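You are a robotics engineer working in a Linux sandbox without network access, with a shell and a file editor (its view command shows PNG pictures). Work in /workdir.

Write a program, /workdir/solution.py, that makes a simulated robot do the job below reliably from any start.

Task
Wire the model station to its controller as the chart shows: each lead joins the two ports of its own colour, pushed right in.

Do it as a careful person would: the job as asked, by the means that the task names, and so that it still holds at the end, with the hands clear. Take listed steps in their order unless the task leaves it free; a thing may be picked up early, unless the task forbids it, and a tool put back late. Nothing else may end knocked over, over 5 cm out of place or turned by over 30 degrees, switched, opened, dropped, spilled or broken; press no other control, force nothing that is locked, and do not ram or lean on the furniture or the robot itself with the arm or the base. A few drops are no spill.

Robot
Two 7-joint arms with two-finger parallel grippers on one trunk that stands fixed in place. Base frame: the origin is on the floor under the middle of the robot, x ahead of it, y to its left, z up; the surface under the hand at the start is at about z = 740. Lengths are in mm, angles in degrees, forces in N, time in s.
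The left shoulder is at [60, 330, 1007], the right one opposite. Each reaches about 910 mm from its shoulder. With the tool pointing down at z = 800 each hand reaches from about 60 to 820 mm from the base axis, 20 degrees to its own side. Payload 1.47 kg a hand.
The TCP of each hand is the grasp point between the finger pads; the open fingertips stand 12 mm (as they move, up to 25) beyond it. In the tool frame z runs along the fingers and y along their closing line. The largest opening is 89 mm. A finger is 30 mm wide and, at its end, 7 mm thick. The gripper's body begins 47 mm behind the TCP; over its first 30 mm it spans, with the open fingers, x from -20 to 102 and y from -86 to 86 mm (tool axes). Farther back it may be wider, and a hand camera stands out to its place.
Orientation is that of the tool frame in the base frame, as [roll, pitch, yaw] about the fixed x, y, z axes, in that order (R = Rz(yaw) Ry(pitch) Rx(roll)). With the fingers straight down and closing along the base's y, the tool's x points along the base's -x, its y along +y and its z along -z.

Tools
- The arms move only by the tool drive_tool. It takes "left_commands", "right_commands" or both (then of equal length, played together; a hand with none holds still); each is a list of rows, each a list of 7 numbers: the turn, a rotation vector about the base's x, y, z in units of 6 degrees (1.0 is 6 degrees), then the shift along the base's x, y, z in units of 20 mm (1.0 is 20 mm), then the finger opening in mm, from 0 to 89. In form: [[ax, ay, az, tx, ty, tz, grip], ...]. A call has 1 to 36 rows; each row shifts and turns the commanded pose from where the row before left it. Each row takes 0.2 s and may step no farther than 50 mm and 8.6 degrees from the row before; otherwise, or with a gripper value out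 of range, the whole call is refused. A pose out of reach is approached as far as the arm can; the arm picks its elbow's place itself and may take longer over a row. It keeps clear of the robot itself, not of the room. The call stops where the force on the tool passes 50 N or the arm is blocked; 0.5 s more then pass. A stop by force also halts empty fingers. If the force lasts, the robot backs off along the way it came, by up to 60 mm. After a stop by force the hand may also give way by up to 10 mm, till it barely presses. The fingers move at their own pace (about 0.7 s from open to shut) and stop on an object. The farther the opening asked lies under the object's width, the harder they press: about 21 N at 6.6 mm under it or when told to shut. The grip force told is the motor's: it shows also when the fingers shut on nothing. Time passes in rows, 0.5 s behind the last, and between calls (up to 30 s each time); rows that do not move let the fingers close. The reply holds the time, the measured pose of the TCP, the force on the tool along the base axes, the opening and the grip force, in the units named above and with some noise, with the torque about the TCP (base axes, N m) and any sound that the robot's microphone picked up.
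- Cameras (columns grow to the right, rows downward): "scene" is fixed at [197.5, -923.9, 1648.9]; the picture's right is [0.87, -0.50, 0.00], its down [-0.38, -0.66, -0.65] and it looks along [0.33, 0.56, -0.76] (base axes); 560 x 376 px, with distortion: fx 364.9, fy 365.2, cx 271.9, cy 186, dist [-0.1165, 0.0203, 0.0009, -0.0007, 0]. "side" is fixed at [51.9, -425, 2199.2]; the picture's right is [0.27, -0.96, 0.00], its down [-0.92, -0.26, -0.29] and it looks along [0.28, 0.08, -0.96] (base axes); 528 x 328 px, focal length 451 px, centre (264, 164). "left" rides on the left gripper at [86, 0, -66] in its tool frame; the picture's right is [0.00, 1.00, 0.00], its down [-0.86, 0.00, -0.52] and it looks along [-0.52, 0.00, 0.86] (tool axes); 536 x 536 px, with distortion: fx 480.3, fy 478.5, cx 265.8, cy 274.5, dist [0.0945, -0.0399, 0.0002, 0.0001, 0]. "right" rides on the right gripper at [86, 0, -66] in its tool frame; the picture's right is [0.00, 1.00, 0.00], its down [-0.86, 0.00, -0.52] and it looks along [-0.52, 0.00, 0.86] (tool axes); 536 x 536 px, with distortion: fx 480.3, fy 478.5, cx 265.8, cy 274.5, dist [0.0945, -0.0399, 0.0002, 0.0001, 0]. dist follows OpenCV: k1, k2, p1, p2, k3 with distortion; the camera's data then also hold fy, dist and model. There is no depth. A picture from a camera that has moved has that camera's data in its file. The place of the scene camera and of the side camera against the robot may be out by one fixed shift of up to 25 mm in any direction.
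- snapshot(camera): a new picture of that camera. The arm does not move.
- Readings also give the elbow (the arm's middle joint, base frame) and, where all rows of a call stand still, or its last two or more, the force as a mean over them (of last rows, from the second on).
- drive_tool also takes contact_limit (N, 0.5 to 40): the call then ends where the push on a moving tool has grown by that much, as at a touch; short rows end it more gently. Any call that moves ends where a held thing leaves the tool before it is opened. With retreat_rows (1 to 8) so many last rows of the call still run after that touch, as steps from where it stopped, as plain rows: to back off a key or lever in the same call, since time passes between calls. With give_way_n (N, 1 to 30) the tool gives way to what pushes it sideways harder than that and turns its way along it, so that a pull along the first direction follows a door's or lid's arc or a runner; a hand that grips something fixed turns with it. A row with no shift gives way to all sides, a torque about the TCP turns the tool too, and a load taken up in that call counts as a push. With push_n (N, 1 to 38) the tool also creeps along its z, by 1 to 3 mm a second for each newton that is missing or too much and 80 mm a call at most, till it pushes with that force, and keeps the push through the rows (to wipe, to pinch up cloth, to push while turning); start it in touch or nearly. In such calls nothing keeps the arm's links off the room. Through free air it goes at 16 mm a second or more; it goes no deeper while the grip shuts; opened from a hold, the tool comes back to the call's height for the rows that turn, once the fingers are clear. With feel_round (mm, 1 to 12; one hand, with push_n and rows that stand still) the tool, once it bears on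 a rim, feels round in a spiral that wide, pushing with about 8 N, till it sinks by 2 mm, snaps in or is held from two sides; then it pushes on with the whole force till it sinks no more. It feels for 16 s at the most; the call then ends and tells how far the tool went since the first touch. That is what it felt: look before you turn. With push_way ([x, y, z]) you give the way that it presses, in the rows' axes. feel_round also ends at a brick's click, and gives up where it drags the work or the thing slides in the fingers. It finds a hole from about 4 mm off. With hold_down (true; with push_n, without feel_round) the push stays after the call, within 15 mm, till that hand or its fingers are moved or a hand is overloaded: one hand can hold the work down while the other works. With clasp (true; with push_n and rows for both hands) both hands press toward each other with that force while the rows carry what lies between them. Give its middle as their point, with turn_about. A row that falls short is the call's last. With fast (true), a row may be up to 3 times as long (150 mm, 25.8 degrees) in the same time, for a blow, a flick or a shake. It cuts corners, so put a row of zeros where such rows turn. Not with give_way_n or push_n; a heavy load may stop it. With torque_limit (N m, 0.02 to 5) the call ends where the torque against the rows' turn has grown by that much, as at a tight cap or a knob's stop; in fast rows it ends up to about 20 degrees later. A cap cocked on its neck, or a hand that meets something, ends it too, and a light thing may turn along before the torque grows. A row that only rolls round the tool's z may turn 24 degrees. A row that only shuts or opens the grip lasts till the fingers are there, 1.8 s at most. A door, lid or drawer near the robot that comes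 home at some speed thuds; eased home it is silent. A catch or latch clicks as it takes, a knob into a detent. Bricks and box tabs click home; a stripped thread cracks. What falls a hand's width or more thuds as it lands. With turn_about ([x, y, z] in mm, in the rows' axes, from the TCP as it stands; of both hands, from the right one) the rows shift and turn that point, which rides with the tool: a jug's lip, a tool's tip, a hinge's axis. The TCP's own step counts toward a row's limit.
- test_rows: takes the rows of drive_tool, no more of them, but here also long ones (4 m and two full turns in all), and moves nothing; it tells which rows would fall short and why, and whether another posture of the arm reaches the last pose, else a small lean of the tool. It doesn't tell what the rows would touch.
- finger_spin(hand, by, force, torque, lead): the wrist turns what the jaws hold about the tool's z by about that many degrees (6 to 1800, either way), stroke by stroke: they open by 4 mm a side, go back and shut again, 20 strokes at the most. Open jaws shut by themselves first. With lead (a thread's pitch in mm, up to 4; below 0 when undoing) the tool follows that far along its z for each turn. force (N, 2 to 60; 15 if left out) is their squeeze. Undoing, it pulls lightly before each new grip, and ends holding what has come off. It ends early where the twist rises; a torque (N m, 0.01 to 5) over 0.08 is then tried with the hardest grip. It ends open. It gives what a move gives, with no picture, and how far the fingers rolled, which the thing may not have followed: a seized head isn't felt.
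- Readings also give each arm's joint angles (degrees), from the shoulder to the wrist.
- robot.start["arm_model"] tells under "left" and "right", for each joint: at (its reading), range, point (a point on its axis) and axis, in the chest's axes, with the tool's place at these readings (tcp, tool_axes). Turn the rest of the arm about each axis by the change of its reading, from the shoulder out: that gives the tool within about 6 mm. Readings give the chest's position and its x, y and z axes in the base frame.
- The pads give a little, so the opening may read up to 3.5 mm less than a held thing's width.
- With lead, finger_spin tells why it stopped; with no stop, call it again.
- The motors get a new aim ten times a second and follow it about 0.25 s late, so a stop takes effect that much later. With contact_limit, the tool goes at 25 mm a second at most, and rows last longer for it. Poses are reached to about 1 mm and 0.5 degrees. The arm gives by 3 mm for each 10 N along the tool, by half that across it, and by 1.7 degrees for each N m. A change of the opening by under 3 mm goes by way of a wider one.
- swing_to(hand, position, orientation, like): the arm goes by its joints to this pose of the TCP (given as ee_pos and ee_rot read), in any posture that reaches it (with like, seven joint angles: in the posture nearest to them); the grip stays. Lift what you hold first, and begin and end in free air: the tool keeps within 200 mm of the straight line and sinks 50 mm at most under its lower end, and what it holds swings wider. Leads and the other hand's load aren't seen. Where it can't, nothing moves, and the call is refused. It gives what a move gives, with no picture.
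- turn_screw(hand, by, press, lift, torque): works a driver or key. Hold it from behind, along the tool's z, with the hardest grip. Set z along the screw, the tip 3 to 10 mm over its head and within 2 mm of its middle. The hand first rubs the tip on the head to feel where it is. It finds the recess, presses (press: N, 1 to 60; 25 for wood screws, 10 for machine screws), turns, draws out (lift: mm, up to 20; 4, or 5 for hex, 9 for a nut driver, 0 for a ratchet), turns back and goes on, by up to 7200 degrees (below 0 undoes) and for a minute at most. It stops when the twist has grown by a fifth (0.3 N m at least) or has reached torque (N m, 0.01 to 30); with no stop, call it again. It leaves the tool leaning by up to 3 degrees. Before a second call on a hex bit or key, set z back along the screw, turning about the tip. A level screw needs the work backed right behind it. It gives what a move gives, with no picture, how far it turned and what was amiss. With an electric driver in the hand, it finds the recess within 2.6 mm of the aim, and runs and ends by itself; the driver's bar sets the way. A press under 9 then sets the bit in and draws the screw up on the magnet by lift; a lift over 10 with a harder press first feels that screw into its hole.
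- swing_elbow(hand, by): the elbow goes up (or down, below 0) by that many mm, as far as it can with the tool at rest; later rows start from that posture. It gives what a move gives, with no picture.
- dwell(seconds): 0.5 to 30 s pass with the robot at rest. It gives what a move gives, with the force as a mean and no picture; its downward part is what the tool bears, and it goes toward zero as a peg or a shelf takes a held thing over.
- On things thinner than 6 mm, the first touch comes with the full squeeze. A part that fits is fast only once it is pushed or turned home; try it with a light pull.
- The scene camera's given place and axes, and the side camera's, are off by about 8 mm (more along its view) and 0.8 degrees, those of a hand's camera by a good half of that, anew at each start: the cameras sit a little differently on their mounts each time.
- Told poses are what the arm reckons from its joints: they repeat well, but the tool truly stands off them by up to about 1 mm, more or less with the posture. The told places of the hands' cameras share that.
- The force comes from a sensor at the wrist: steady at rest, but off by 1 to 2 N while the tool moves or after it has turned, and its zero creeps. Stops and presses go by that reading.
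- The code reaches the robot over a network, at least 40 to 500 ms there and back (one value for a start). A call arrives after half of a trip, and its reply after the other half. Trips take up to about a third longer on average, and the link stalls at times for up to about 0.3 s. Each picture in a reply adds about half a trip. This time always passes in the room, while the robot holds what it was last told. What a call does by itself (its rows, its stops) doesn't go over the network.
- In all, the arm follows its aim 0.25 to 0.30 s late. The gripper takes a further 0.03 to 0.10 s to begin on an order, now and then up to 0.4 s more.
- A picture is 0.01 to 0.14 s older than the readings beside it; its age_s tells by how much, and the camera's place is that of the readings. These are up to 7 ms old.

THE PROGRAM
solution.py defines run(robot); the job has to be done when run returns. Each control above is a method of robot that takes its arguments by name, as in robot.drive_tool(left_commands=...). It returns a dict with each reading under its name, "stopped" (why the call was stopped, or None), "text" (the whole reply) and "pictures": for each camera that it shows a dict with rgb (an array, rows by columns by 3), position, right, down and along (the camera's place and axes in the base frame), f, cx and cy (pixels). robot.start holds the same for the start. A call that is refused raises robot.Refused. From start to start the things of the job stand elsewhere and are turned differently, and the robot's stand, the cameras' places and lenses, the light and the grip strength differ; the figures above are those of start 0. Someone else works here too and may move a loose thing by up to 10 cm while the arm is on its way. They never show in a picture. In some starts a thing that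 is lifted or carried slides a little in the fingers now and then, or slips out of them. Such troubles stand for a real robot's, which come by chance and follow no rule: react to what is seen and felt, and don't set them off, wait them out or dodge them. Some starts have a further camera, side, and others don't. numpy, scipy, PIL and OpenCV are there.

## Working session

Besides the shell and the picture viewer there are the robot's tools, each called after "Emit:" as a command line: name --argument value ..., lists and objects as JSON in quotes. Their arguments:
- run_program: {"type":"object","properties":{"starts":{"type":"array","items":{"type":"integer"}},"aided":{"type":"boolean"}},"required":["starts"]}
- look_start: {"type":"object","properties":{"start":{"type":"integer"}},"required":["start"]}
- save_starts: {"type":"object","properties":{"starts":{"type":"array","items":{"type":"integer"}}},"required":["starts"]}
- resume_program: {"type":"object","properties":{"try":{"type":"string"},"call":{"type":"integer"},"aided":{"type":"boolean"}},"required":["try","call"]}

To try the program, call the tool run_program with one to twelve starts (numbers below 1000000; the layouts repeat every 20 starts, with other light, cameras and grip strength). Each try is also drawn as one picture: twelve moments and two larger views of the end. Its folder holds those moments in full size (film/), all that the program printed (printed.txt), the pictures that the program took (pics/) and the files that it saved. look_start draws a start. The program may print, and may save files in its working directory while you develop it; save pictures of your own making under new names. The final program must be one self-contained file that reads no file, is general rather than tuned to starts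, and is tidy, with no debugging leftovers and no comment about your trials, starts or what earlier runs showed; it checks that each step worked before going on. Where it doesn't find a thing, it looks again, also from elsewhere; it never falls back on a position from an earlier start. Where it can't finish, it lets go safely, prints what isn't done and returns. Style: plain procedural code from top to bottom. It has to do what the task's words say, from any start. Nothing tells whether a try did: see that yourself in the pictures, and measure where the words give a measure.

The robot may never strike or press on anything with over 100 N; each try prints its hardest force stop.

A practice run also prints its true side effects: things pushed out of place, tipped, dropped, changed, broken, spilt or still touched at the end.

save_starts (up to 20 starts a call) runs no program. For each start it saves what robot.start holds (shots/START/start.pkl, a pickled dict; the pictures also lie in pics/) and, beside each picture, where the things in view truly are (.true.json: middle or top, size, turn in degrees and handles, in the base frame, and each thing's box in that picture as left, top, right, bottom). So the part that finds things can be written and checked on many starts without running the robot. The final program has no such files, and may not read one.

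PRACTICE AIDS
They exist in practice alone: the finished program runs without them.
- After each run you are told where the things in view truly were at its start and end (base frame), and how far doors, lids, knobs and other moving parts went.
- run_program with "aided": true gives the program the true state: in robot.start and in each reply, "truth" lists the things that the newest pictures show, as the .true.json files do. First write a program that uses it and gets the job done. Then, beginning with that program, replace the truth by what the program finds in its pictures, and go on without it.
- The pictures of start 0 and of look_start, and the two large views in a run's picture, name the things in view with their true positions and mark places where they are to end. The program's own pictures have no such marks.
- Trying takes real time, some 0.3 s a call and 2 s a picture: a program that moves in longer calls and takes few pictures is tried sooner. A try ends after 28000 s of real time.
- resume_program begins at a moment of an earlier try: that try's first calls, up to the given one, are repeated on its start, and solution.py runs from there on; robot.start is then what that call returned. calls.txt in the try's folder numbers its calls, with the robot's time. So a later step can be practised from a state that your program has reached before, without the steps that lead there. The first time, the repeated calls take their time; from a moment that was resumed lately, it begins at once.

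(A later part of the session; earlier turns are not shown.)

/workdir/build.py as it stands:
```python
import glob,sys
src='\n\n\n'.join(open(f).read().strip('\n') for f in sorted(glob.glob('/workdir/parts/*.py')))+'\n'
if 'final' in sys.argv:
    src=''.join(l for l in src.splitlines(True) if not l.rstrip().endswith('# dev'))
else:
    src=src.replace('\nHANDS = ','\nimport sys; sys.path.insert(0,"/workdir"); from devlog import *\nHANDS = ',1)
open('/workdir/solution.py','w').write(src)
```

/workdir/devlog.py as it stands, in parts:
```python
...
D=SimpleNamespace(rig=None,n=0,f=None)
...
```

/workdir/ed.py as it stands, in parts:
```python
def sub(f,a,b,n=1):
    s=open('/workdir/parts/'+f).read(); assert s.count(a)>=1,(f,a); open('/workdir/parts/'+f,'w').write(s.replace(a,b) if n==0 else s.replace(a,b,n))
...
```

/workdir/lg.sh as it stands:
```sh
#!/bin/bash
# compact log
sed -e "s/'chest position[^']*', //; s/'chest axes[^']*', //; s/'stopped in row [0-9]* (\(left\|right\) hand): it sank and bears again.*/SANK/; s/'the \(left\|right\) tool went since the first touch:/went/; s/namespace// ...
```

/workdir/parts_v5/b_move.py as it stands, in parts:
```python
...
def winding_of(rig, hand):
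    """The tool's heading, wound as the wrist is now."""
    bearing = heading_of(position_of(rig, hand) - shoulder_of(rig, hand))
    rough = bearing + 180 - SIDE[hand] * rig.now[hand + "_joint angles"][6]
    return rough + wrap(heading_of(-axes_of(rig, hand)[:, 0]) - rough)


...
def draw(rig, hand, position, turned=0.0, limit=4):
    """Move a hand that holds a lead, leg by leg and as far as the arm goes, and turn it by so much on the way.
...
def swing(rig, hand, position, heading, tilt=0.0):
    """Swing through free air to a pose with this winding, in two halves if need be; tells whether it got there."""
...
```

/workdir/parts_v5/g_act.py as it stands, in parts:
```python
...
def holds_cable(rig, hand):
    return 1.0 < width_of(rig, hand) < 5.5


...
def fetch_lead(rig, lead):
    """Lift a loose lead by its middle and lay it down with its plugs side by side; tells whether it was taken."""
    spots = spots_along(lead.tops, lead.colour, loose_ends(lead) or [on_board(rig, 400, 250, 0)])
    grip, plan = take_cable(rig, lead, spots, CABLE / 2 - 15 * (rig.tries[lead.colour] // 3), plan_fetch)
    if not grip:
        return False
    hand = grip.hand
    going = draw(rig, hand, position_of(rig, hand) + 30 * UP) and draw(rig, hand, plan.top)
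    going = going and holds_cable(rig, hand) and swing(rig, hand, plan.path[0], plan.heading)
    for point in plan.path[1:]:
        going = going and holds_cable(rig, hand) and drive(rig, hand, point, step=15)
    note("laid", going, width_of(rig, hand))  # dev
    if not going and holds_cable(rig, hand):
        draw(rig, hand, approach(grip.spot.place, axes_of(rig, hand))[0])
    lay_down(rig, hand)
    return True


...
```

View /workdir/v/m.png

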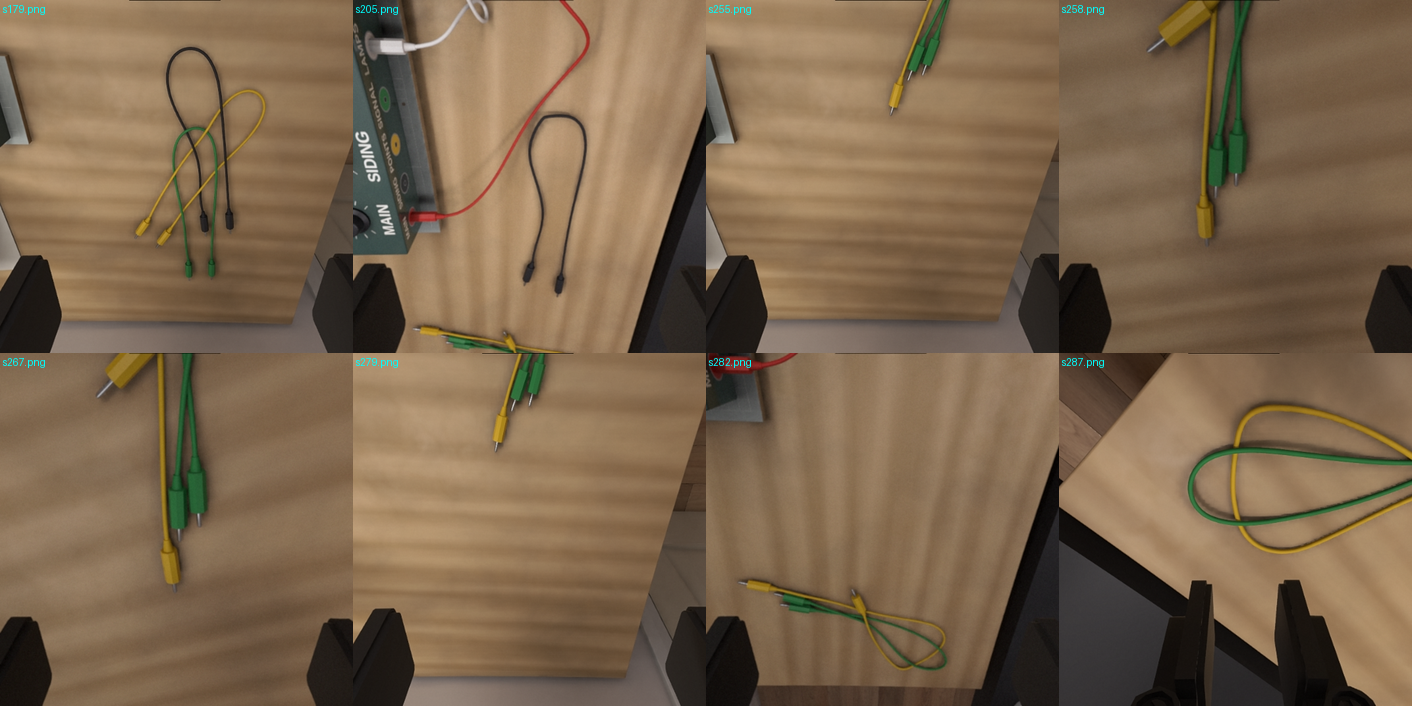

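```bash
cd /workdir; python3 - <<'E'
from ed import *
sub('g_act.py','''    going = going and holds_cable(rig, hand) and swing(rig, hand, plan.path[0], plan.heading)
''','''    going = going and holds_cable(rig, hand) and draw(rig, hand, plan.path[0], plan.heading - winding_of(rig, hand))
    dev_scene(rig)  # dev
    going = going and holds_cable(rig, hand) and swing(rig, hand, plan.path[0], plan.heading)
''')
E
cat >> devlog.py <<'E'

def dev_scene(rig):
    r=rig.robot.snapshot(camera='scene')
    cv2.imwrite('c%03d.png'%D.calls,r['pictures']['scene']['rgb'][...,::-1])
E
python3 build.py
```

```text
(no output)
```

Emit:
run_program --starts '[108,128,148,168,90,93,97,99]'

```text
start 108: the program ran to its end; ended at 1361 s after 584 calls; force stops 0; side effects: none; picture: runs/019_start108/film.png
truly, at the start (base frame, mm): yellow lead middle [624.0, 76.0, 744.0]; yellow plug middle [763.0, 19.0, 746.0], turned 60.0 degrees; yellow plug middle [744.0, -15.0, 746.0], turned 60.0 degrees; red lead middle [230.0, -235.0, 742.0]; red plug middle [216.0, -85.0, 746.0], turned 173.0 degrees; red plug middle [256.0, -89.0, 746.0], turned 173.0 degrees; blue lead middle [336.0, -240.0, 744.0]; blue plug middle [303.0, -94.0, 746.0], turned -178.0 degrees; blue plug middle [342.0, -92.0, 746.0], turned -178.0 degrees; white lead middle [399.0, -181.0, 742.0]; white plug middle [387.0, -30.0, 746.0], turned 171.0 degrees; white plug middle [426.0, -36.0, 746.0], turned 171.0 degrees; black lead middle [585.0, 73.0, 744.0]; black plug middle [727.0, 123.0, 746.0], turned 99.0 degrees; black plug middle [734.0, 84.0, 746.0], turned 99.0 degrees; green lead middle [686.0, 69.0, 744.0]
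truly, at the end (base frame, mm): yellow lead middle [476.0, -463.0, 767.0]; yellow plug middle [538.0, -660.0, 781.0], turned -97.0 degrees; yellow plug middle [579.0, -296.0, 781.0], turned -96.0 degrees; red lead middle [466.0, -379.0, 766.0]; red plug middle [548.0, -568.0, 781.0], turned 81.0 degrees; red plug middle [589.0, -205.0, 781.0], turned 83.0 degrees; blue lead middle [456.0, -555.0, 754.0]; blue plug middle [532.0, -706.0, 781.0], turned 80.0 degrees; blue plug middle [563.0, -433.0, 781.0], turned 82.0 degrees; white lead middle [492.0, -542.0, 764.0]; white plug middle [527.0, -751.0, 781.0], turned -97.0 degrees; white plug middle [568.0, -388.0, 781.0], turned 85.0 degrees; black lead middle [445.0, -386.0, 757.0]; black plug middle [584.0, -251.0, 781.0], turned -94.0 degrees; black plug middle [553.0, -523.0, 781.0], turned -67.0 degrees; green lead middle [433.0, -450.0, 769.0]
All six leads are plugged in.

start 128: the program ran to its end; ended at 1035 s after 507 calls; force stops 0; side effects: none; picture: runs/019_start128/film.png
truly, at the start (base frame, mm): yellow lead middle [624.0, 76.0, 744.0]; yellow plug middle [763.0, 19.0, 746.0], turned 60.0 degrees; yellow plug middle [744.0, -15.0, 746.0], turned 60.0 degrees; red lead middle [230.0, -235.0, 742.0]; red plug middle [216.0, -85.0, 746.0], turned 173.0 degrees; red plug middle [256.0, -89.0, 746.0], turned 173.0 degrees; blue lead middle [336.0, -240.0, 744.0]; blue plug middle [303.0, -94.0, 746.0], turned -178.0 degrees; blue plug middle [342.0, -92.0, 746.0], turned -178.0 degrees; white lead middle [399.0, -181.0, 742.0]; white plug middle [387.0, -30.0, 746.0], turned 171.0 degrees; white plug middle [426.0, -36.0, 746.0], turned 171.0 degrees; black lead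 middle [585.0, 73.0, 744.0]; black plug middle [727.0, 123.0, 746.0], turned 99.0 degrees; black plug middle [734.0, 84.0, 746.0], turned 99.0 degrees; green lead middle [686.0, 69.0, 744.0]
truly, at the end (base frame, mm): yellow lead middle [400.0, -486.0, 783.0]; yellow plug middle [500.0, -305.0, 781.0], turned -89.0 degrees; yellow plug middle [509.0, -671.0, 781.0], turned 91.0 degrees; red lead middle [405.0, -407.0, 759.0]; red plug middle [507.0, -579.0, 781.0], turned 89.0 degrees; red plug middle [498.0, -213.0, 781.0], turned 91.0 degrees; blue lead middle [423.0, -581.0, 764.0]; blue plug middle [510.0, -717.0, 781.0], turned -88.0 degrees; blue plug middle [504.0, -443.0, 781.0], turned 91.0 degrees; white lead middle [433.0, -550.0, 753.0]; white plug middle [511.0, -763.0, 781.0], turned 91.0 degrees; white plug middle [503.0, -397.0, 781.0], turned 92.0 degrees; black lead middle [430.0, -391.0, 768.0]; black plug middle [506.0, -533.0, 781.0], turned 91.0 degrees; black plug middle [499.0, -259.0, 781.0], turned 92.0 degrees; green lead middle [392.0, -514.0, 772.0]
All six leads are plugged in.

start 148: the program ran to its end; ended at 996 s after 450 calls; force stops 1, the hardest at 50 N; side effects: none; picture: runs/019_start148/film.png
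truly, at the start (base frame, mm): yellow lead middle [624.0, 75.0, 744.0]; yellow plug middle [764.0, 19.0, 746.0], turned 60.0 degrees; yellow plug middle [744.0, -16.0, 746.0], turned 60.0 degrees; red lead middle [230.0, -235.0, 742.0]; red plug middle [216.0, -85.0, 746.0], turned 173.0 degrees; red plug middle [256.0, -89.0, 746.0], turned 173.0 degrees; blue lead middle [336.0, -241.0, 744.0]; blue plug middle [303.0, -94.0, 746.0], turned -178.0 degrees; blue plug middle [342.0, -92.0, 746.0], turned -178.0 degrees; white lead middle [399.0, -181.0, 742.0]; white plug middle [387.0, -30.0, 746.0], turned 171.0 degrees; white plug middle [426.0, -36.0, 746.0], turned 171.0 degrees; black lead middle [585.0, 73.0, 744.0]; black plug middle [727.0, 123.0, 746.0], turned 99.0 degrees; black plug middle [734.0, 84.0, 746.0], turned 99.0 degrees; green lead middle [686.0, 69.0, 744.0]
truly, at the end (base frame, mm): yellow lead middle [404.0, -473.0, 766.0]; yellow plug middle [500.0, -305.0, 781.0], turned 105.0 degrees; yellow plug middle [509.0, -671.0, 781.0], turned 94.0 degrees; red lead middle [416.0, -403.0, 773.0]; red plug middle [507.0, -579.0, 781.0], turned 88.0 degrees; red plug middle [498.0, -213.0, 781.0], turned 91.0 degrees; blue lead middle [401.0, -574.0, 770.0]; blue plug middle [510.0, -717.0, 781.0], turned -56.0 degrees; blue plug middle [504.0, -443.0, 781.0], turned 90.0 degrees; white lead middle [446.0, -558.0, 768.0]; white plug middle [511.0, -763.0, 781.0], turned -89.0 degrees; white plug middle [502.0, -397.0, 781.0], turned 92.0 degrees; black lead middle [398.0, -398.0, 761.0]; black plug middle [499.0, -259.0, 781.0], turned 93.0 degrees; black plug middle [506.0, -533.0, 781.0], turned -101.0 degrees; green lead middle [387.0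, -484.0, 763.0]
All six leads are plugged in.

start 168: the program ran to its end; ended at 1254 s after 564 calls; force stops 0; side effects: none; picture: runs/019_start168/film.png
truly, at the start (base frame, mm): yellow lead middle [624.0, 76.0, 744.0]; yellow plug middle [763.0, 19.0, 746.0], turned 60.0 degrees; yellow plug middle [744.0, -15.0, 746.0], turned 60.0 degrees; red lead middle [230.0, -235.0, 742.0]; red plug middle [216.0, -85.0, 746.0], turned 173.0 degrees; red plug middle [256.0, -89.0, 746.0], turned 173.0 degrees; blue lead middle [336.0, -240.0, 744.0]; blue plug middle [303.0, -94.0, 746.0], turned -178.0 degrees; blue plug middle [342.0, -92.0, 746.0], turned -178.0 degrees; white lead middle [399.0, -181.0, 742.0]; white plug middle [387.0, -30.0, 746.0], turned 171.0 degrees; white plug middle [426.0, -36.0, 746.0], turned 171.0 degrees; black lead middle [585.0, 73.0, 744.0]; black plug middle [727.0, 123.0, 746.0], turned 99.0 degrees; black plug middle [734.0, 84.0, 746.0], turned 99.0 degrees; green lead middle [686.0, 69.0, 744.0]
truly, at the end (base frame, mm): yellow lead middle [394.0, -482.0, 763.0]; yellow plug middle [509.0, -671.0, 781.0], turned 95.0 degrees; yellow plug middle [500.0, -305.0, 781.0], turned 91.0 degrees; red lead middle [413.0, -400.0, 767.0]; red plug middle [507.0, -579.0, 781.0], turned 88.0 degrees; red plug middle [498.0, -213.0, 781.0], turned 91.0 degrees; blue lead middle [413.0, -577.0, 755.0]; blue plug middle [510.0, -717.0, 781.0], turned 89.0 degrees; blue plug middle [504.0, -443.0, 781.0], turned 90.0 degrees; white lead middle [447.0, -558.0, 766.0]; white plug middle [511.0, -763.0, 781.0], turned -89.0 degrees; white plug middle [503.0, -397.0, 781.0], turned 92.0 degrees; black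 lead middle [392.0, -401.0, 768.0]; black plug middle [499.0, -259.0, 781.0], turned -91.0 degrees; black plug middle [506.0, -533.0, 781.0], turned -89.0 degrees; green lead middle [396.0, -516.0, 768.0]
All six leads are plugged in.

start 90: the program ran to its end; ended at 1073 s after 459 calls; force stops 0; side effects: none; picture: runs/019_start90/film.png
truly, at the start (base frame, mm): yellow lead middle [698.0, 3.0, 742.0]; yellow plug middle [849.0, 4.0, 746.0], turned 78.0 degrees; yellow plug middle [841.0, -35.0, 746.0], turned 78.0 degrees; red lead middle [230.0, -193.0, 742.0]; red plug middle [223.0, -43.0, 746.0], turned 170.0 degrees; red plug middle [262.0, -49.0, 746.0], turned 170.0 degrees; blue lead middle [334.0, -198.0, 743.0]; blue plug middle [306.0, -50.0, 746.0], turned 178.0 degrees; blue plug middle [346.0, -51.0, 746.0], turned 178.0 degrees; white lead middle [373.0, -185.0, 743.0]; white plug middle [391.0, -36.0, 746.0], turned 161.0 degrees; white plug middle [429.0, -48.0, 746.0], turned 162.0 degrees; black lead middle [780.0, 319.0, 717.0]; black plug middle [904.0, 257.0, 746.0], turned -125.0 degrees; black plug middle [879.0, 224.0, 746.0], turned 52.0 degrees; green lead middle [604.0, 88.0, 742.0]
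truly, at the end (base frame, mm): yellow lead middle [402.0, -426.0, 766.0]; yellow plug middle [498.0, -244.0, 781.0], turned -90.0 degrees; yellow plug middle [506.0, -610.0, 781.0], turned 99.0 degrees; red lead middle [415.0, -348.0, 775.0]; red plug middle [504.0, -518.0, 781.0], turned 91.0 degrees; red plug middle [496.0, -152.0, 781.0], turned 90.0 degrees; blue lead middle [440.0, -513.0, 772.0]; blue plug middle [508.0, -656.0, 781.0], turned -99.0 degrees; blue plug middle [501.0, -382.0, 781.0], turned -100.0 degrees; white lead middle [457.0, -512.0, 764.0]; white plug middle [509.0, -702.0, 781.0], turned -87.0 degrees; white plug middle [500.0, -336.0, 781.0], turned 93.0 degrees; black lead middle [427.0, -309.0, 766.0]; black plug middle [497.0, -198.0, 781.0], turned -89.0 degrees; black plug middle [503.0, -472.0, 781.0], turned -89.0 degrees; green lead middle [385.0, -427.0, 769.0]
All six leads are plugged in.

start 93: the program ran to its end; ended at 942 s after 445 calls; force stops 0; side effects: none; picture: runs/019_start93/film.png
truly, at the start (base frame, mm): yellow lead middle [659.0, 81.0, 742.0]; yellow plug middle [801.0, 132.0, 746.0], turned 97.0 degrees; yellow plug middle [806.0, 93.0, 746.0], turned 97.0 degrees; red lead middle [276.0, -42.0, 744.0]; red plug middle [217.0, 96.0, 746.0], turned -167.0 degrees; red plug middle [256.0, 106.0, 746.0], turned -167.0 degrees; blue lead middle [342.0, -74.0, 742.0]; blue plug middle [308.0, 72.0, 746.0], turned -178.0 degrees; blue plug middle [348.0, 74.0, 746.0], turned -178.0 degrees; white lead middle [453.0, -33.0, 747.0]; white plug middle [394.0, 106.0, 746.0], turned -169.0 degrees; white plug middle [433.0, 114.0, 746.0], turned -169.0 degrees; black lead middle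 [720.0, 420.0, 716.0]; black plug middle [848.0, 372.0, 746.0], turned -117.0 degrees; black plug middle [829.0, 335.0, 746.0], turned 61.0 degrees; green lead middle [744.0, 266.0, 742.0]
truly, at the end (base frame, mm): yellow lead middle [411.0, -315.0, 768.0]; yellow plug middle [499.0, -132.0, 781.0], turned -99.0 degrees; yellow plug middle [509.0, -498.0, 781.0], turned 112.0 degrees; red lead middle [431.0, -234.0, 768.0]; red plug middle [506.0, -406.0, 781.0], turned 90.0 degrees; red plug middle [496.0, -40.0, 781.0], turned 91.0 degrees; blue lead middle [418.0, -372.0, 758.0]; blue plug middle [510.0, -544.0, 781.0], turned -88.0 degrees; blue plug middle [502.0, -270.0, 781.0], turned 95.0 degrees; white lead middle [409.0, -400.0, 752.0]; white plug middle [511.0, -590.0, 781.0], turned 88.0 degrees; white plug middle [501.0, -224.0, 781.0], turned 92.0 degrees; black lead middle [421.0, -219.0, 772.0]; black plug middle [497.0, -86.0, 781.0], turned -89.0 degrees; black plug middle [505.0, -360.0, 781.0], turned -89.0 degrees; green lead middle [392.0, -318.0, 769.0]
All six leads are plugged in.

start 97: the program ran to its end; ended at 979 s after 464 calls; force stops 0; side effects: none; picture: runs/019_start97/film.png
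truly, at the start (base frame, mm): yellow lead middle [634.0, 90.0, 742.0]; yellow plug middle [785.0, 91.0, 746.0], turned 78.0 degrees; yellow plug middle [777.0, 52.0, 746.0], turned 78.0 degrees; red lead middle [235.0, -73.0, 742.0]; red plug middle [238.0, 77.0, 746.0], turned 166.0 degrees; red plug middle [276.0, 68.0, 746.0], turned 166.0 degrees; blue lead middle [343.0, -70.0, 742.0]; blue plug middle [311.0, 78.0, 746.0], turned 179.0 degrees; blue plug middle [351.0, 78.0, 746.0], turned 180.0 degrees; white lead middle [445.0, -99.0, 745.0]; white plug middle [400.0, 45.0, 746.0], turned -175.0 degrees; white plug middle [440.0, 49.0, 746.0], turned -175.0 degrees; black lead middle [706.0, 408.0, 731.0]; black plug middle [844.0, 357.0, 746.0], turned -118.0 degrees; black plug middle [824.0, 321.0, 746.0], turned 61.0 degrees; green lead middle [667.0, 264.0, 742.0]
truly, at the end (base frame, mm): yellow lead middle [398.0, -311.0, 768.0]; yellow plug middle [500.0, -137.0, 781.0], turned -92.0 degrees; yellow plug middle [490.0, -503.0, 781.0], turned 93.0 degrees; red lead middle [418.0, -236.0, 768.0]; red plug middle [492.0, -411.0, 781.0], turned 87.0 degrees; blue lead middle [433.0, -366.0, 767.0]; blue plug middle [488.0, -549.0, 781.0], turned -91.0 degrees; blue plug middle [496.0, -275.0, 781.0], turned 87.0 degrees; white lead middle [396.0, -394.0, 755.0]; white plug middle [487.0, -595.0, 781.0], turned 87.0 degrees; white plug middle [497.0, -229.0, 781.0], turned 88.0 degrees; black lead middle [407.0, -225.0, 763.0]; black plug middle [494.0, -365.0, 781.0], turned -92.0 degrees; green lead middle [387.0, -299.0, 771.0]; green plug middle [491.0, -457.0, 781.0], turned -101.0 degrees; green plug middle [499.0, -183.0, 781.0], turned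 90.0 degrees
All six leads are plugged in.

start 99: the program ran to its end; ended at 944 s after 454 calls; force stops 0; side effects: none; picture: runs/019_start99/film.png
truly, at the start (base frame, mm): yellow lead middle [728.0, 258.0, 742.0]; yellow plug middle [877.0, 284.0, 746.0], turned 87.0 degrees; yellow plug middle [875.0, 244.0, 746.0], turned 87.0 degrees; red lead middle [258.0, 39.0, 742.0]; red plug middle [232.0, 188.0, 746.0], turned 177.0 degrees; red plug middle [272.0, 186.0, 746.0], turned 177.0 degrees; blue lead middle [347.0, 37.0, 742.0]; blue plug middle [310.0, 183.0, 746.0], turned -179.0 degrees; blue plug middle [350.0, 184.0, 746.0], turned -179.0 degrees; white lead middle [439.0, 17.0, 742.0]; white plug middle [395.0, 161.0, 746.0], turned -176.0 degrees; white plug middle [434.0, 164.0, 746.0], turned -176.0 degrees; black lead middle [689.0, 500.0, 738.0]; black plug middle [834.0, 465.0, 746.0], turned -111.0 degrees; black plug middle [818.0, 427.0, 746.0], turned 68.0 degrees; green lead middle [745.0, 329.0, 744.0]
truly, at the end (base frame, mm): yellow lead middle [412.0, -188.0, 770.0]; yellow plug middle [500.0, -378.0, 781.0], turned -90.0 degrees; yellow plug middle [506.0, -12.0, 781.0], turned 89.0 degrees; red lead middle [437.0, -111.0, 769.0]; red plug middle [502.0, -286.0, 781.0], turned 87.0 degrees; red plug middle [508.0, 80.0, 781.0], turned 88.0 degrees; blue lead middle [420.0, -248.0, 774.0]; blue plug middle [500.0, -424.0, 781.0], turned -91.0 degrees; blue plug middle [504.0, -150.0, 781.0], turned 90.0 degrees; white lead middle [404.0, -274.0, 751.0]; white plug middle [499.0, -470.0, 781.0], turned 87.0 degrees; white plug middle [505.0, -104.0, 781.0], turned 89.0 degrees; black lead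 middle [401.0, -103.0, 765.0]; black plug middle [507.0, 34.0, 781.0], turned -91.0 degrees; black plug middle [503.0, -240.0, 781.0], turned -91.0 degrees; green lead middle [396.0, -188.0, 770.0]
All six leads are plugged in.
```

```bash
cd /workdir; for f in runs/019*/log.txt; do echo "== $f rounds $(grep -c '=== round' $f) feels $(grep -c ' feel ' $f)"; grep -E "fell short|dragged|REFUSED|heard|out of reach|shifted|laid False|offset None|review|50 N|passed" $f | cut -c1-190; grep " feel " $f | grep -v True | cut -c1-150; done; ./lg.sh runs/019_start108 200 | awk -F'|' '$1>=175' | grep -v "carried\|ready\|pull\|down\|shut\|   (" | head -70
```

```text
== runs/019_start108/log.txt rounds 12 feels 15
150|332    >> drive_tool ['left hand out of reach, approached as far as the arm can: row 2 (row 2: the arm is stretched; short by 10.0 mm and 0.0 degrees)']
152|334    >> drive_tool ['left hand out of reach, approached as far as the arm can: row 2 (row 2: the arm is stretched; short by 24.0 mm and 0.0 degrees)']
170|379 port offset None
174|386 port offset None
199|455 review True 25.8 21
256|590    >> drive_tool ['left hand out of reach, approached as far as the arm can: row 4 (row 4: the arm is stretched; short by 22.0 mm and 0.0 degrees)']
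258|592    >> drive_tool ['left hand out of reach, approached as far as the arm can: row 2 (row 2: the arm is stretched; short by 22.0 mm and 0.0 degrees)']
286|672    >> drive_tool ['heard: pop']
317|742 port offset None
321|749 port offset None
341|796 review True 67.4 24
513|1192 shifted True 3.7 [511.2 -46.4 815. ]
583|1355 review False 0.0 20
280|654 feel short -41.3 [65.3  4.3  1.9] -6.5 False  [38.0, 4.1, 1.3]  it sank and bears again, or is held fro
283|670 feel short -73.2 [97.2  6.8  2.6] -9.0 False  [32.9, 2.4, 0.8]  it sank and bears again, or is held fro
== runs/019_start128/log.txt rounds 12 feels 12
348|710 shifted True 12.0 [395.4 -96.7 815. ]
397|807 shifted True 12.5 [391.9  53.3 815. ]
506|1030 review False 0.0 19
== runs/019_start148/log.txt rounds 9 feels 12
292|644    >> drive_tool ['stopped in row 1 (left hand): the force on the tool passed its limit at 50 N (the readings are from after the stop); the commanded pose is now the mea']
449|992 review False 0.0 21
== runs/019_start168/log.txt rounds 12 feels 12
563|1248 review False 0.0 19
== runs/019_start90/log.txt rounds 10 feels 12
138|308 shifted True 11.8 [ 257.4 -188.2  815. ]
387|901    >> drive_tool ['left hand out of reach, approached as far as the arm can: row 1 (row 1: the arm is stretched; short by 5.0 mm and 2.0 degrees)']
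387|902 fell short [47.2 34.5 -1.6] 0.7
458|1068 review False 0.0 20
== runs/019_start93/log.txt rounds 9 feels 12
444|937 review False 0.0 19
== runs/019_start97/log.txt rounds 11 feels 12
64|120 shifted True 12.0 [348.5 138.1 815. ]
170|338    >> drive_tool ['left hand out of reach, approached as far as the arm can: row 4 (row 4: the arm is stretched; short by 20.0 mm and 0.0 degrees)']
463|975 review False 0.0 22
== runs/019_start99/log.txt rounds 9 feels 12
453|939 review False 0.0 20
199|455 review True 25.8 21
201|464 chart 25
203|470 search right [('red', 1, [(322, -112, 82, 0.94, 0)])]
203|470 === round red 0
203|470 plan ('station', 'red') [ 321.5 -111.5  746. ] 82.0 (hand='right', start=82.0, end=-0.05522378161862207, side=1)
205|474 close [([321.5, -119.5], 82.0, 0.93, 0, 30, 1)]
218|506 port offset [-3.1 -0.3  0. ]
221|514 feel short -0.5 [24.5  0.4  1.6] -0.3 True  [13.1, 0.4, 2.1]  it sank and bears again, or is held fro
228|523 search right []
231|529 search left [('black', 3, [(732, 122, 9, 0.9, 0), (739, 83, 11, 0.9, 1)]), ('yellow', 5, [(768, 17, -29, 0.95, 0), (749, -18, -27, 0.93, 0)]), ('green', 3, [(841, 102, 4, 0.93, 0), (844, 62, 6
231|529 === round black 0
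231|529 take black (spot=namespace(place=array([497.3,  22.8, 746. ]), heading=-18.029424943097638, opening=24, end=1, distance=250.76400107949112), hand='left', winding=-18.029424943097638, tilt=0.0)
237|538    >> drive_tool ["stopped in row 7 (left hand): the force on the tool changed by as much as was asked
237|541 touch [-0.6  0.4 -0.3] 24
239|543 pinched 2.5 [-0.6  0.4  0.8]
253|587 laid True 2.5
256|590    >> drive_tool ['left hand out of reach, approached as far as the arm can: row 4 (row 4: the arm is stretched; short by 22.0 mm and 0.0 degrees)']
258|592    >> drive_tool ['left hand out of reach, approached as far as the arm can: row 2 (row 2: the arm is stretched; short by 22.0 mm and 0.0 degrees)']
261|599 search right [('black', 2, [(406, -81, 93, 0.9, 0), (356, -32, 89, 0.9, 0)])]
261|599 === round black 1
261|599 plan ('controller', 'black') [406. -81. 746.] 93.0 (hand='right', start=93.0, end=-0.05522378161862207, side=-1)
263|603 close [([355.5, -38.5], 89.0, 0.92, 0, 30, 1), ([406.0, -88.0], 93.0, 0.9, 0, 30, 1)]
265|606    >> drive_tool ["stopped in row 5 (right hand): the force on the tool changed by as much as was asked
274|628 port offset [-2.5 -0.1  0. ]
277|638 feel short -3.1 [27.1  0.5  0.3] -0.7 True  [9.4, 0.3, 1.2]  it sank and bears again, or is held fro
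280|654 feel short -41.3 [65.3  4.3  1.9] -6.5 False  [38.0, 4.1, 1.3]  it sank and bears again, or is held fro
283|670 feel short -73.2 [97.2  6.8  2.6] -9.0 False  [32.9, 2.4, 0.8]  it sank and bears again, or is held fro
286|672    >> drive_tool ['heard: pop']
303|713 search right [('black', 1, [(284, -160, 97, 0.88, 0), (356, -32, 92, 0.87, 0)])]
303|713 === round black 2
303|713 plan ('controller', 'black') [356.5 -32.5 746. ] 92.0 (hand='right', start=92.0, end=-0.05522378161862207, side=-1)
305|716 close [([356.0, -44.5], 93.0, 0.92, 0, 30, 1)]
317|742 port offset None
321|749 port offset None
341|796 review True 67.4 24
343|805 chart 25
345|812 search right [('black', 2, [(268, -156, 160, 0.91, 0)])]
347|814 search right [('black', 2, [(285, -78, 115, 0.92, 0), (268, -156, 160, 0.91, 0)]), ('yellow', 3, [(562, 38, 29, 0.81, 1), (614, 36, 171, 0.78, 2)]), ('green', 3, [(644, 71, 1, 0.91, 2), (634, 
349|818 search right [('black', 2, [(285, -78, 115, 0.92, 0), (268, -156, 160, 0.91, 0)]), ('yellow', 3, [(562, 38, 29, 0.81, 1), (614, 36, 171, 0.78, 2)]), ('green', 3, [(644, 71, 1, 0.91, 2), (634, 
352|827 search left [('black', 2, [(285, -78, 115, 0.92, 0), (268, -156, 160, 0.91, 0)]), ('yellow', 3, [(710, 14, -7, 0.94, 0), (559, 26, 26, 0.83, 1)]), ('green', 3, [(631, 35, -6, 0.92, 1), (644, 7
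355|841 search right [('black', 2, [(285, -78, 115, 0.92, 0), (268, -156, 160, 0.91, 0)]), ('yellow', 3, [(710, 14, -7, 0.94, 0), (559, 26, 26, 0.83, 1)]), ('green', 3, [(631, 35, -6, 0.92, 1), (644, 
355|841 === round black 3
355|841 plan ('controller', 'black') [285. -78. 746.] 115.0 (hand='right', start=115.0, end=-6.055223673472483, side=-1)
357|848 close [([283.5, -80.5], 114.0, 0.92, 0, 30, 1), ([268.5, -158.0], 161.0, 0.83, 0, 30, 1)]
370|878 port offset [-3.1  1.   0. ]
373|887 feel short -1.8 [25.6 -2.6  0.6] -0.9 True  [7.3, -0.7, 1.5]  it sank and bears again, or is held fro
378|894 plan ('station', 'black') [ 268.5 -155.5  746. ] 160.0 (hand='right', start=160.0, end=-6.055223673472483, side=-1)
380|898 close [([260.5, -176.0], 164.0, 0.91, 0, 30, 1)]
395|932 port offset [-5.   0.6  0. ]
398|941 feel short -1.0 [24.9 -2.8  0.3] 0.0 True  [6.9, -0.7, 0.9]  it sank and bears again, or is held fro
405|950 search right []
407|953 search right [('yellow', 3, [(562, 36, 29, 0.81, 1), (612, 36, 171, 0.76, 2)]), ('green', 3, [(643, 70, 1, 0.92, 2), (634, 46, -3, 0.91, 2)])]
407|953 === round yellow 0
407|953 take yellow (spot=namespace(place=array([413.7,  67.4, 746. ]), heading=71.09087329286892, opening=24, end=0, distance=206.92442723991113), hand='left', winding=71.09087329286893, tilt=-0.0) n
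414|965    >> drive_tool ["stopped in row 7 (left hand): the force on the tool changed by as much as was asked
414|967 touch [ 0.5 -0.2 -0.3] 24
416|969 pinched 2.5 [ 0.5 -0.1  0.7]
433|1018 laid True 2.5
439|1028 search right [('yellow', 1, [(494, -60, 90, 0.94, 0)])]
442|1035 search left [('yellow', 1, [(494, -60, 90, 0.94, 0)])]
445|1042 search right [('yellow', 2, [(447, 40, 84, 0.94, 1), (494, -60, 90, 0.94, 0)]), ('green', 2, [(539, 64, 31, 0.9, 2), (546, 82, 3, 0.86, 2)])]
445|1042 === round yellow 1
445|1042 plan ('controller', 'yellow') [494.5 -59.5 746. ] 90.0 (hand='right', start=90.0, end=-6.055223673472483, side=-1)
447|1045 close [([446.0, 40.0], 84.0, 0.93, 1, 20, 0), ([493.5, -66.0], 90.0, 0.93, 0, 30, 1)]
459|1071 port offset [-2.9  0.9  0. ]
462|1080 feel short -0.9 [24.7 -2.9  1.1] -1.1 True  [7.1, -0.5, 1.5]  it sank and bears again, or is held fro
467|1087 plan ('station', 'yellow') [447.   40.5 746. ] 84.0 (hand='right', start=84.0, end=-6.055223673472483, side=1)
469|1089 close [([446.5, 37.0], 84.0, 0.93, 1, 20, 0)]
487|1139 port offset [-5.7  0.   0. ]
490|1147 feel short -1.3 [25.1 -2.5  1.5] -0.4 True  [13.7, -1.2, 2.6]  it sank and bears again, or is held fro
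```

```bash
cd /workdir; ./lg.sh runs/019_start108 220 | awk -F'|' '($1<=23) || ($1>=120 && $1<=199) || ($1>=263 && $1<=290)' | grep -v "   (" ; echo; ./lg.sh runs/019_start148 330 | awk -F'|' '$1>=276 && $1<=305'
```

```text
11|20 survey 12 [ 3.4 -2.1 -1.5  0.  -0.   0. ]
11|20 ports [ 3.8 -2.1 -1.5  0.  -0.2  0.1] 1.4 {('controller', 'red'): [511.5, -213.7, 781.8], ('controller', 'black'): [512.7, -259.7, 781.8], ('controller', 'yellow'): [513.8, -305.6, 781.3], ('controller', 'green'): 
18|34 left [-3.7  2.1  3.  -0.  -0.1 -0.5] [-2.4  1.4  3.2 -0.4 -0.7 -0.4]
21|44 chart 25
23|51 search right [('red', 2, [(216, -74, 85, 0.93, 0), (256, -78, 87, 0.93, 0)]), ('white', 3, [(390, -14, 82, 0.93, 0), (430, -20, 83, 0.92, 0)]), ('blue', 1, [(304, -83, 93, 0.92, 0), (344, -80, 94, 0.9, 0)])]
23|51 === round blue 0
23|51 plan ('controller', 'blue') [343.5 -80.  746. ] 94.0 (hand='right', start=94.0, end=1.4447761914409796, side=-1)
121|272 ready [ 0.2 -0.2  0.1] 12.1
122|277 feel short -5.3 [29.3  0.2 -1.7] -0.1 True  [9.4, -0.2, 0.9]  it sank and bears again, or is held fro
123|278 pull gave 0.1 [ 7.6 -2.9 -3.8] 12.1
129|286 search right [('red', 2, [(216, -74, 85, 0.93, 0), (256, -78, 86, 0.93, 0)])]
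129|286 === round red 0
129|286 plan ('controller', 'red') [256.5 -77.5 746. ] 86.0 (hand='left', start=86.0, end=1.4447761914409796, side=1)
132|292 close [([217.5, -83.5], 84.0, 0.94, 0, 30, 1), ([256.5, -87.5], 86.0, 0.92, 0, 30, 1)]
134|297 down [0.6 0.4 0.2] 30 0
135|298 shut 12.1 [-0.1 -0.1  0.2]
139|307 carried [-0.4  0.   0.1] 0.7
142|315 carried [ 0.   0.2 -0.2] 7.3
143|315 port offset [-1.6  0.7  0. ]
145|318 ready [-0.1 -0.1  1.4] 12.1
146|328 feel short -27.4 [51.3  3.8  0.7] -4.1 True  [32.3, 2.9, 2.1] it sank and bears again, or is held from
147|329 pull gave 0.1 [ 3.3 -2.5 -1.2] 12.1
150|332    >> drive_tool ['left hand out of reach, approached as far as the arm can: row 2 (row 2: the arm is stretched; short by 10.0 mm and 0.0 degrees)']
151|334 plan ('station', 'red') [216.5 -73.5 746. ] 85.0 (hand='right', start=85.0, end=1.4447761914409796, side=1)
152|334    >> drive_tool ['left hand out of reach, approached as far as the arm can: row 2 (row 2: the arm is stretched; short by 24.0 mm and 0.0 degrees)']
155|342 close [([217.0, -82.0], 85.0, 0.93, 0, 30, 1)]
157|346 down [-0.9 -0.9 -0.4] 30 0
158|348 shut 12.4 [-0.1  0.1  0.1]
164|364 carried [-0.4  1.   0.4] 19.2
169|379 carried [-0.1  0.7  0.8] 10.0
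170|379 port offset None
173|386 carried [ 0.2  0.4 -0.1] 5.8
174|386 port offset None
180|405 carried [ 0.3 -0.4 -1. ] 8.6
185|422 carried [ 0.2 -0.3 -0.5] 26.0
199|455 review True 25.8 21
263|603 close [([355.5, -38.5], 89.0, 0.92, 0, 30, 1), ([406.0, -88.0], 93.0, 0.9, 0, 30, 1)]
265|606    >> drive_tool ["stopped in row 5 (right hand): the force on the tool changed by as much as was asked
265|608 down [ 0.  -0.  -0.9] 30 0
266|610 shut 12.1 [-0.5 -0.6  2.8]
270|620 carried [-0.3  0.7  1.1] 0.6
273|628 carried [-1.   0.5  1.1] 17.9
274|628 port offset [-2.5 -0.1  0. ]
276|633 ready [ 0.3  0.5 -0.4] 12.1
277|638 feel short -3.1 [27.1  0.5  0.3] -0.7 True  [9.4, 0.3, 1.2]  it sank and bears again, or is held fro
278|639 pull gave 1.1 [ 7.9  0.2 -4.7] 12.1
280|654 feel short -41.3 [65.3  4.3  1.9] -6.5 False  [38.0, 4.1, 1.3]  it sank and bears again, or is held fro
283|670 feel short -73.2 [97.2  6.8  2.6] -9.0 False  [32.9, 2.4, 0.8]  it sank and bears again, or is held fro
284|671 pull gave 1.8 [8.7 0.6 0.2] 12.1
286|672    >> drive_tool ['heard: pop']

289|641 laid True 2.4
292|644    >> drive_tool ['stopped in row 1 (left hand): the force on the tool passed its limit at 50 N (the readings are from after the stop)
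297|658 search right [('yellow', 3, [(352, -30, 90, 0.94, 0), (310, -140, 89, 0.92, 0)])]
297|658 === round yellow 1
297|658 plan ('controller', 'yellow') [352.  -29.5 746. ] 90.0 (hand='right', start=90.0, end=1.4752550385858854, side=-1)
299|661 close [([352.0, -28.5], 89.0, 0.93, 0, 30, 1)]
301|664 down [-0.2 -0.9  0.2] 30 0
302|666 shut 12.4 [0.1 0.  0.2]
```

```bash
cd /workdir; sed -n 284,296p runs/019_start148/calls.txt; grep -a "^292|" runs/019_start148/log.txt; grep -a "^2[678].|" runs/019_start148/log.txt | cut -c1-700 | tail -n 5; sed -n 143,147p runs/019_start108/calls.txt; cat > solution.py <<'E'
import numpy as np
def run(robot):
    def show(tag,r):
        print(tag, r['left_ee_pos'], r['left_ee_rot'][1], r['left_ft_force'], r['stopped'] and 'STOP', [l[:40] for l in r['text'].split('\n') if l.startswith('heard')])
    f=np.array([0.9997,0.025,0])
    show('start',robot.start)
    r=robot.drive_tool(left_commands=[[0,0,0,*(f*2/20).tolist(),0]]*7); show('14',r)
    for k in range(14):
        r=robot.drive_tool(left_commands=[[0,0,0,*(f*2/20).tolist(),0]]); show(16+2*k,r)
E
```

```text
284 627.6 s drive_tool
285 628.1 s snapshot
286 629.2 s swing_to
287 633.4 s drive_tool
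288 635.8 s drive_tool
289 641.3 s drive_tool
290 642.4 s drive_tool
291 643.8 s drive_tool
292 645.5 s drive_tool
293 647.1 s drive_tool
294 651.1 s drive_tool
295 655.8 s swing_to
296 657.8 s swing_to
292|644    >> drive_tool ['stopped in row 1 (left hand): the force on the tool passed its limit at 50 N (the readings are from after the stop); the commanded pose is now the mea']
262|575 take yellow namespace(spot=namespace(place=array([486.4, 151.3, 746. ]), heading=30.576531914038327, opening=24, end=0, distance=190.8632878264915), hand='left', winding=30.576531914038327, tilt=0.0) namespace(top=array([ 486.4,  151.3, 1270.1]), heading=181.47525503858589, path=[array([ 334.4,   92.1, 1270.1]), array([ 336.4,   12.1, 1040. ]), array([ 339.5, -107.8, 1040. ]), array([ 345.2, -327.8,  775. ])])
268|584    >> drive_tool ["stopped in row 7 (left hand): the force on the tool changed by as much as was asked; the commanded pose now lies on the row's line, as far along as th"]
268|586 touch [ 0.3 -0.5  0. ] 24
270|589 pinched 2.4 [-0.1 -0.2  1. ]
289|641 laid True 2.4
143 315.0 s snapshot
144 316.7 s drive_tool
145 318.5 s drive_tool
146 327.7 s drive_tool
147 329.1 s drive_tool
```

Emit:
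resume_program --try "019_start108" --call 145

```text
start 108: the program ran to its end; ended at 335 s after 15 calls; force stops 0; side effects: red lead station is still touched; picture: runs/020_start108/film.png
truly, at the start (base frame, mm): yellow lead middle [624.0, 76.0, 744.0]; yellow plug middle [763.0, 19.0, 746.0], turned 60.0 degrees; yellow plug middle [744.0, -15.0, 746.0], turned 60.0 degrees; red lead middle [230.0, -235.0, 742.0]; red plug middle [216.0, -85.0, 746.0], turned 173.0 degrees; red plug middle [256.0, -89.0, 746.0], turned 173.0 degrees; blue lead middle [336.0, -240.0, 744.0]; blue plug middle [303.0, -94.0, 746.0], turned -178.0 degrees; blue plug middle [342.0, -92.0, 746.0], turned -178.0 degrees; white lead middle [399.0, -181.0, 742.0]; white plug middle [387.0, -30.0, 746.0], turned 171.0 degrees; white plug middle [426.0, -36.0, 746.0], turned 171.0 degrees; black lead middle [585.0, 73.0, 744.0]; black plug middle [727.0, 123.0, 746.0], turned 99.0 degrees; black plug middle [734.0, 84.0, 746.0], turned 99.0 degrees; green lead middle [686.0, 69.0, 744.0]
truly, at the end (base frame, mm): yellow lead middle [624.0, 76.0, 744.0]; yellow plug middle [763.0, 19.0, 746.0], turned 60.0 degrees; yellow plug middle [744.0, -15.0, 746.0], turned 60.0 degrees; red lead middle [302.0, -253.0, 749.0]; red plug middle [216.0, -84.0, 746.0], turned 173.0 degrees; red plug middle [510.0, -213.0, 781.0], turned 85.0 degrees; blue lead middle [403.0, -575.0, 771.0]; blue plug middle [518.0, -716.0, 781.0], turned 89.0 degrees; blue plug middle [513.0, -442.0, 781.0], turned 90.0 degrees; white lead middle [452.0, -557.0, 768.0]; white plug middle [518.0, -762.0, 781.0], turned -90.0 degrees; white plug middle [512.0, -396.0, 781.0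], turned 93.0 degrees; black lead middle [585.0, 73.0, 744.0]; black plug middle [727.0, 123.0, 746.0], turned 99.0 degrees; black plug middle [734.0, 84.0, 746.0], turned 99.0 degrees; green lead middle [686.0, 69.0, 744.0]
start [465.6, -214.3, 803.5] 2.0 [0.2, 0.0, 0.3] None []
14 [477.5, -213.5, 802.6] 1.7 [-3.2, 0.3, -0.8] None []
16 [478.7, -213.8, 801.5] 1.5 [-3.6, 0.4, -1.8] None []
18 [481.5, -213.5, 801.1] 1.5 [-4.1, 0.5, -2.5] None []
20 [483.9, -213.4, 800.8] 1.6 [-3.0, -0.6, -3.3] None []
22 [484.7, -213.5, 801.0] 1.5 [-4.2, -0.6, -2.8] None []
24 [485.6, -213.1, 801.1] 1.3 [-7.1, 1.0, -2.0] None []
26 [486.3, -213.4, 801.2] 1.2 [-9.3, 1.9, -1.2] None []
28 [486.6, -213.4, 801.2] 1.1 [-10.3, 2.7, -1.0] None []
30 [490.6, -213.2, 801.2] 1.3 [-7.8, 2.5, -1.1] None ['heard: snap']
32 [490.9, -213.2, 801.2] 1.1 [-10.2, 3.2, -0.5] None []
34 [492.5, -213.4, 801.3] 1.0 [-11.3, 3.4, -0.7] None []
36 [496.0, -212.7, 801.2] 1.1 [-8.9, 1.9, -0.8] None []
38 [497.9, -212.5, 801.3] 1.1 [-9.6, 2.8, -0.7] None []
40 [498.0, -212.6, 801.3] 1.0 [-12.3, 5.0, 0.4] None []
42 [502.2, -212.3, 801.2] 1.1 [-9.0, 2.4, -1.2] None []
```

```bash
cd /workdir; for f in runs/0{06,07,09,11,18,19}*/log.txt; do echo -n "$(echo $f | cut -d/ -f2): "; awk '/ plan /{k=substr($3,3,1) substr($4,2,3)} / feel /{for(i=1;i<=NF;i++) if($i=="short") printf "%s%s ",(($(i+1)<-3||$(i+1)>1)?k":":""),$(i+1)}' $f | cut -c1-150; echo; done | grep -v "^$"
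```

```text
006_start0: -1.5 0.1 -1.4 0.5 0.6 swhi:2.3 -1.7 -2.1 cyel:1.4 syel:2.5 -1.0 sgre:1.6 sgre:1.4 
006_start18: -1.2 0.3 -0.3 sred:2.1 sred:2.1 -1.5 -2.6 -1.9 -0.4 sgre:2.0 -0.4 syel:1.8 
006_start2: cred:2.2 -0.9 -1.9 swhi:1.2 -1.3 sblu:2.2 -0.7 -2.2 0.7 syel:1.8 -2.5 -1.3 -2.1 
006_start5: cred:1.8 cwhi:-3.2 swhi:2.3 -1.0 sblu:2.8 sblu:1.3 -0.9 syel:1.5 -0.2 
007_start1: -1.6 -1.7 -2.1 -1.5 -1.2 -0.2 -0.7 
007_start10: -1.5 -1.0 -1.1 swhi:4.9 0.0 -1.0 -0.7 -1.1 -1.0 -1.5 -0.7 
007_start18: -2.1 -0.9 0.5 -0.7 -0.6 -1.3 -0.7 -1.4 -0.2 -1.6 0.3 -1.6 
007_start3: -0.6 -0.8 -1.1 0.5 -2.2 0.4 cbla:-3.3 0.3 -1.6 0.3 -2.2 0.1 
007_start5: -0.8 0.0 -2.0 -0.1 -2.4 -0.6 -0.9 syel:1.1 -1.9 0.3 
007_start6: -1.7 -0.5 -2.4 -1.5 -2.7 -1.6 -0.7 -1.3 -1.7 -1.4 -1.0 -0.9 
007_start8: -1.4 sblu:-3.7 -1.9 swhi:-3.4 -0.5 -3.0 -1.0 -1.6 -2.0 -2.0 syel:-3.6 
007_start9: cred:1.1 0.3 cblu:1.1 -0.7 cwhi:1.4 -2.0 cyel:1.4 -1.6 cgre:1.6 0.0 -1.8 0.0 
009_start21: -0.6 0.3 -1.1 0.6 -2.3 -0.4 -0.8 0.9 0.1 0.6 -0.8 -0.2 
009_start24: cred:-3.1 -1.7 -0.6 -1.1 -1.5 -1.4 cbla:-3.3 -0.9 -2.8 -1.0 -1.4 -1.0 
009_start25: -2.5 0.8 -1.7 -0.5 -2.5 0.7 -2.5 syel:1.1 -1.5 -1.1 -2.2 -0.7 
009_start27: -0.4 0.1 -0.7 -0.6 -0.9 -0.8 0.1 1.0 -0.8 sbla:2.1 
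009_start28: -0.2 -0.3 -1.3 -1.4 -0.4 -1.3 -2.1 -0.4 -0.7 -1.7 -1.7 sbla:5.5 sbla:5.4 
009_start30: -1.1 -1.2 -2.7 -2.5 -2.8 -2.3 -1.6 -2.3 -2.6 -2.6 -2.0 -2.7 
009_start33: cred:1.4 0.1 -0.5 -1.4 -0.0 -0.2 cyel:1.2 -0.0 cgre:1.8 -1.3 0.4 -1.6 
009_start37: -0.4 0.3 0.4 0.6 -0.5 0.5 0.8 -0.1 -0.2 sgre:1.3 -0.1 sbla:1.8 
011_start1011: 0.2 -2.4 -2.6 -2.2 cwhi:-4.2 -1.6 -1.5 -2.2 -1.8 sbla:3.1 sbla:1.7 -1.4 
011_start1012: cred:-3.1 -0.3 -2.3 -0.3 -1.7 -2.5 -2.8 -1.6 -1.9 -0.7 syel:5.3 syel:4.0 -0.6 -1.8 
011_start1014: -0.0 -1.4 0.3 -1.3 cwhi:1.6 0.6 -0.3 -0.8 -0.9 0.4 0.5 
011_start1015: -2.4 -0.4 -0.2 0.6 -0.8 -1.4 cbla:-3.3 sbla:5.0 sbla:-4.4 cgre:-3.4 -0.4 cyel:-3.5 
011_start47: -0.9 -0.4 -1.3 -1.3 -0.2 -1.8 -1.0 -1.6 -2.8 -0.3 -1.3 -1.6 
011_start48: -1.7 -2.3 -1.6 -2.0 -0.1 -1.6 -1.8 -1.2 -2.3 -2.7 cgre:-3.2 -2.2 
011_start56: -0.3 -0.9 cblu:2.6 -0.3 0.2 -0.4 0.0 -0.6 -0.8 -0.6 0.3 -0.2 
011_start59: -0.7 -1.8 0.3 sblu:-3.1 0.5 swhi:-4.1 -0.3 -1.9 0.1 syel:-4.6 -0.0 -2.3 
018_start101: -1.1 -0.0 -1.6 -1.9 cblu:-3.2 -2.0 -2.3 0.5 -2.4 -1.1 -2.8 -0.6 
018_start121: cred:1.2 -0.6 0.1 -1.5 0.9 -1.1 cyel:1.8 -1.4 0.8 -1.4 0.8 -2.4 
018_start81: 0.6 -2.1 -1.1 -2.4 -0.8 -3.0 -0.1 -1.8 -0.0 -2.1 -1.5 sbla:-3.7 
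018_start82: -0.4 sred:1.9 -0.7 0.2 -1.4 -1.6 -0.8 -0.3 -1.1 -0.0 -0.8 0.8 
018_start84: -2.7 -0.8 0.1 -0.0 -0.1 -1.3 -1.3 -1.3 -1.7 -0.5 -0.5 -1.0 
018_start87: 0.7 -2.3 cblu:-3.3 -1.7 -1.6 swhi:-3.9 -2.3 -2.9 cgre:-3.2 -1.7 -1.8 -2.2 
018_start88: -0.4 -1.2 -0.2 -2.2 -1.8 -1.2 -2.1 -1.8 -1.4 -1.2 -1.6 -1.0 
018_start95: -1.8 0.4 cblu:1.1 -0.0 -0.7 -1.2 -2.0 -0.1 -2.0 -0.8 -1.8 0.2 
019_start108: cblu:-4.1 sblu:-8.3 -3.0 swhi:-5.3 cred:-27.4 -0.5 cbla:-3.1 cbla:-41.3 cbla:-73.2 -1.8 -1.0 -0.9 -1.3 -1.3 -1.8 
019_start128: -0.3 0.0 -2.9 0.8 0.5 -1.1 -1.4 -0.1 0.2 0.2 0.2 syel:1.9 
019_start148: 0.2 sblu:1.2 0.5 -0.2 -0.2 0.2 0.2 -1.6 -0.1 0.9 -0.7 -0.7 
019_start168: cblu:1.3 -0.7 cwhi:3.0 -0.2 -1.4 -0.3 cgre:1.5 -0.3 0.2 -0.5 -0.2 0.2 
019_start90: -0.8 -1.3 -1.1 -1.6 -1.1 -1.0 -2.3 -0.9 -1.0 -0.9 -1.2 -1.5 
019_start93: -1.0 -0.0 -0.5 -0.8 -1.7 -0.1 -0.7 0.3 -0.8 0.7 -1.4 -0.8 
019_start97: -0.8 0.1 -2.0 -0.5 -2.3 -1.7 cbla:-3.4 sbla:1.8 -2.0 0.2 -1.4 -1.5 
019_start99: 0.6 0.1 -0.0 -0.9 -0.5 -1.5 0.1 -1.1 -0.1 -0.1 0.5 -1.6 
```

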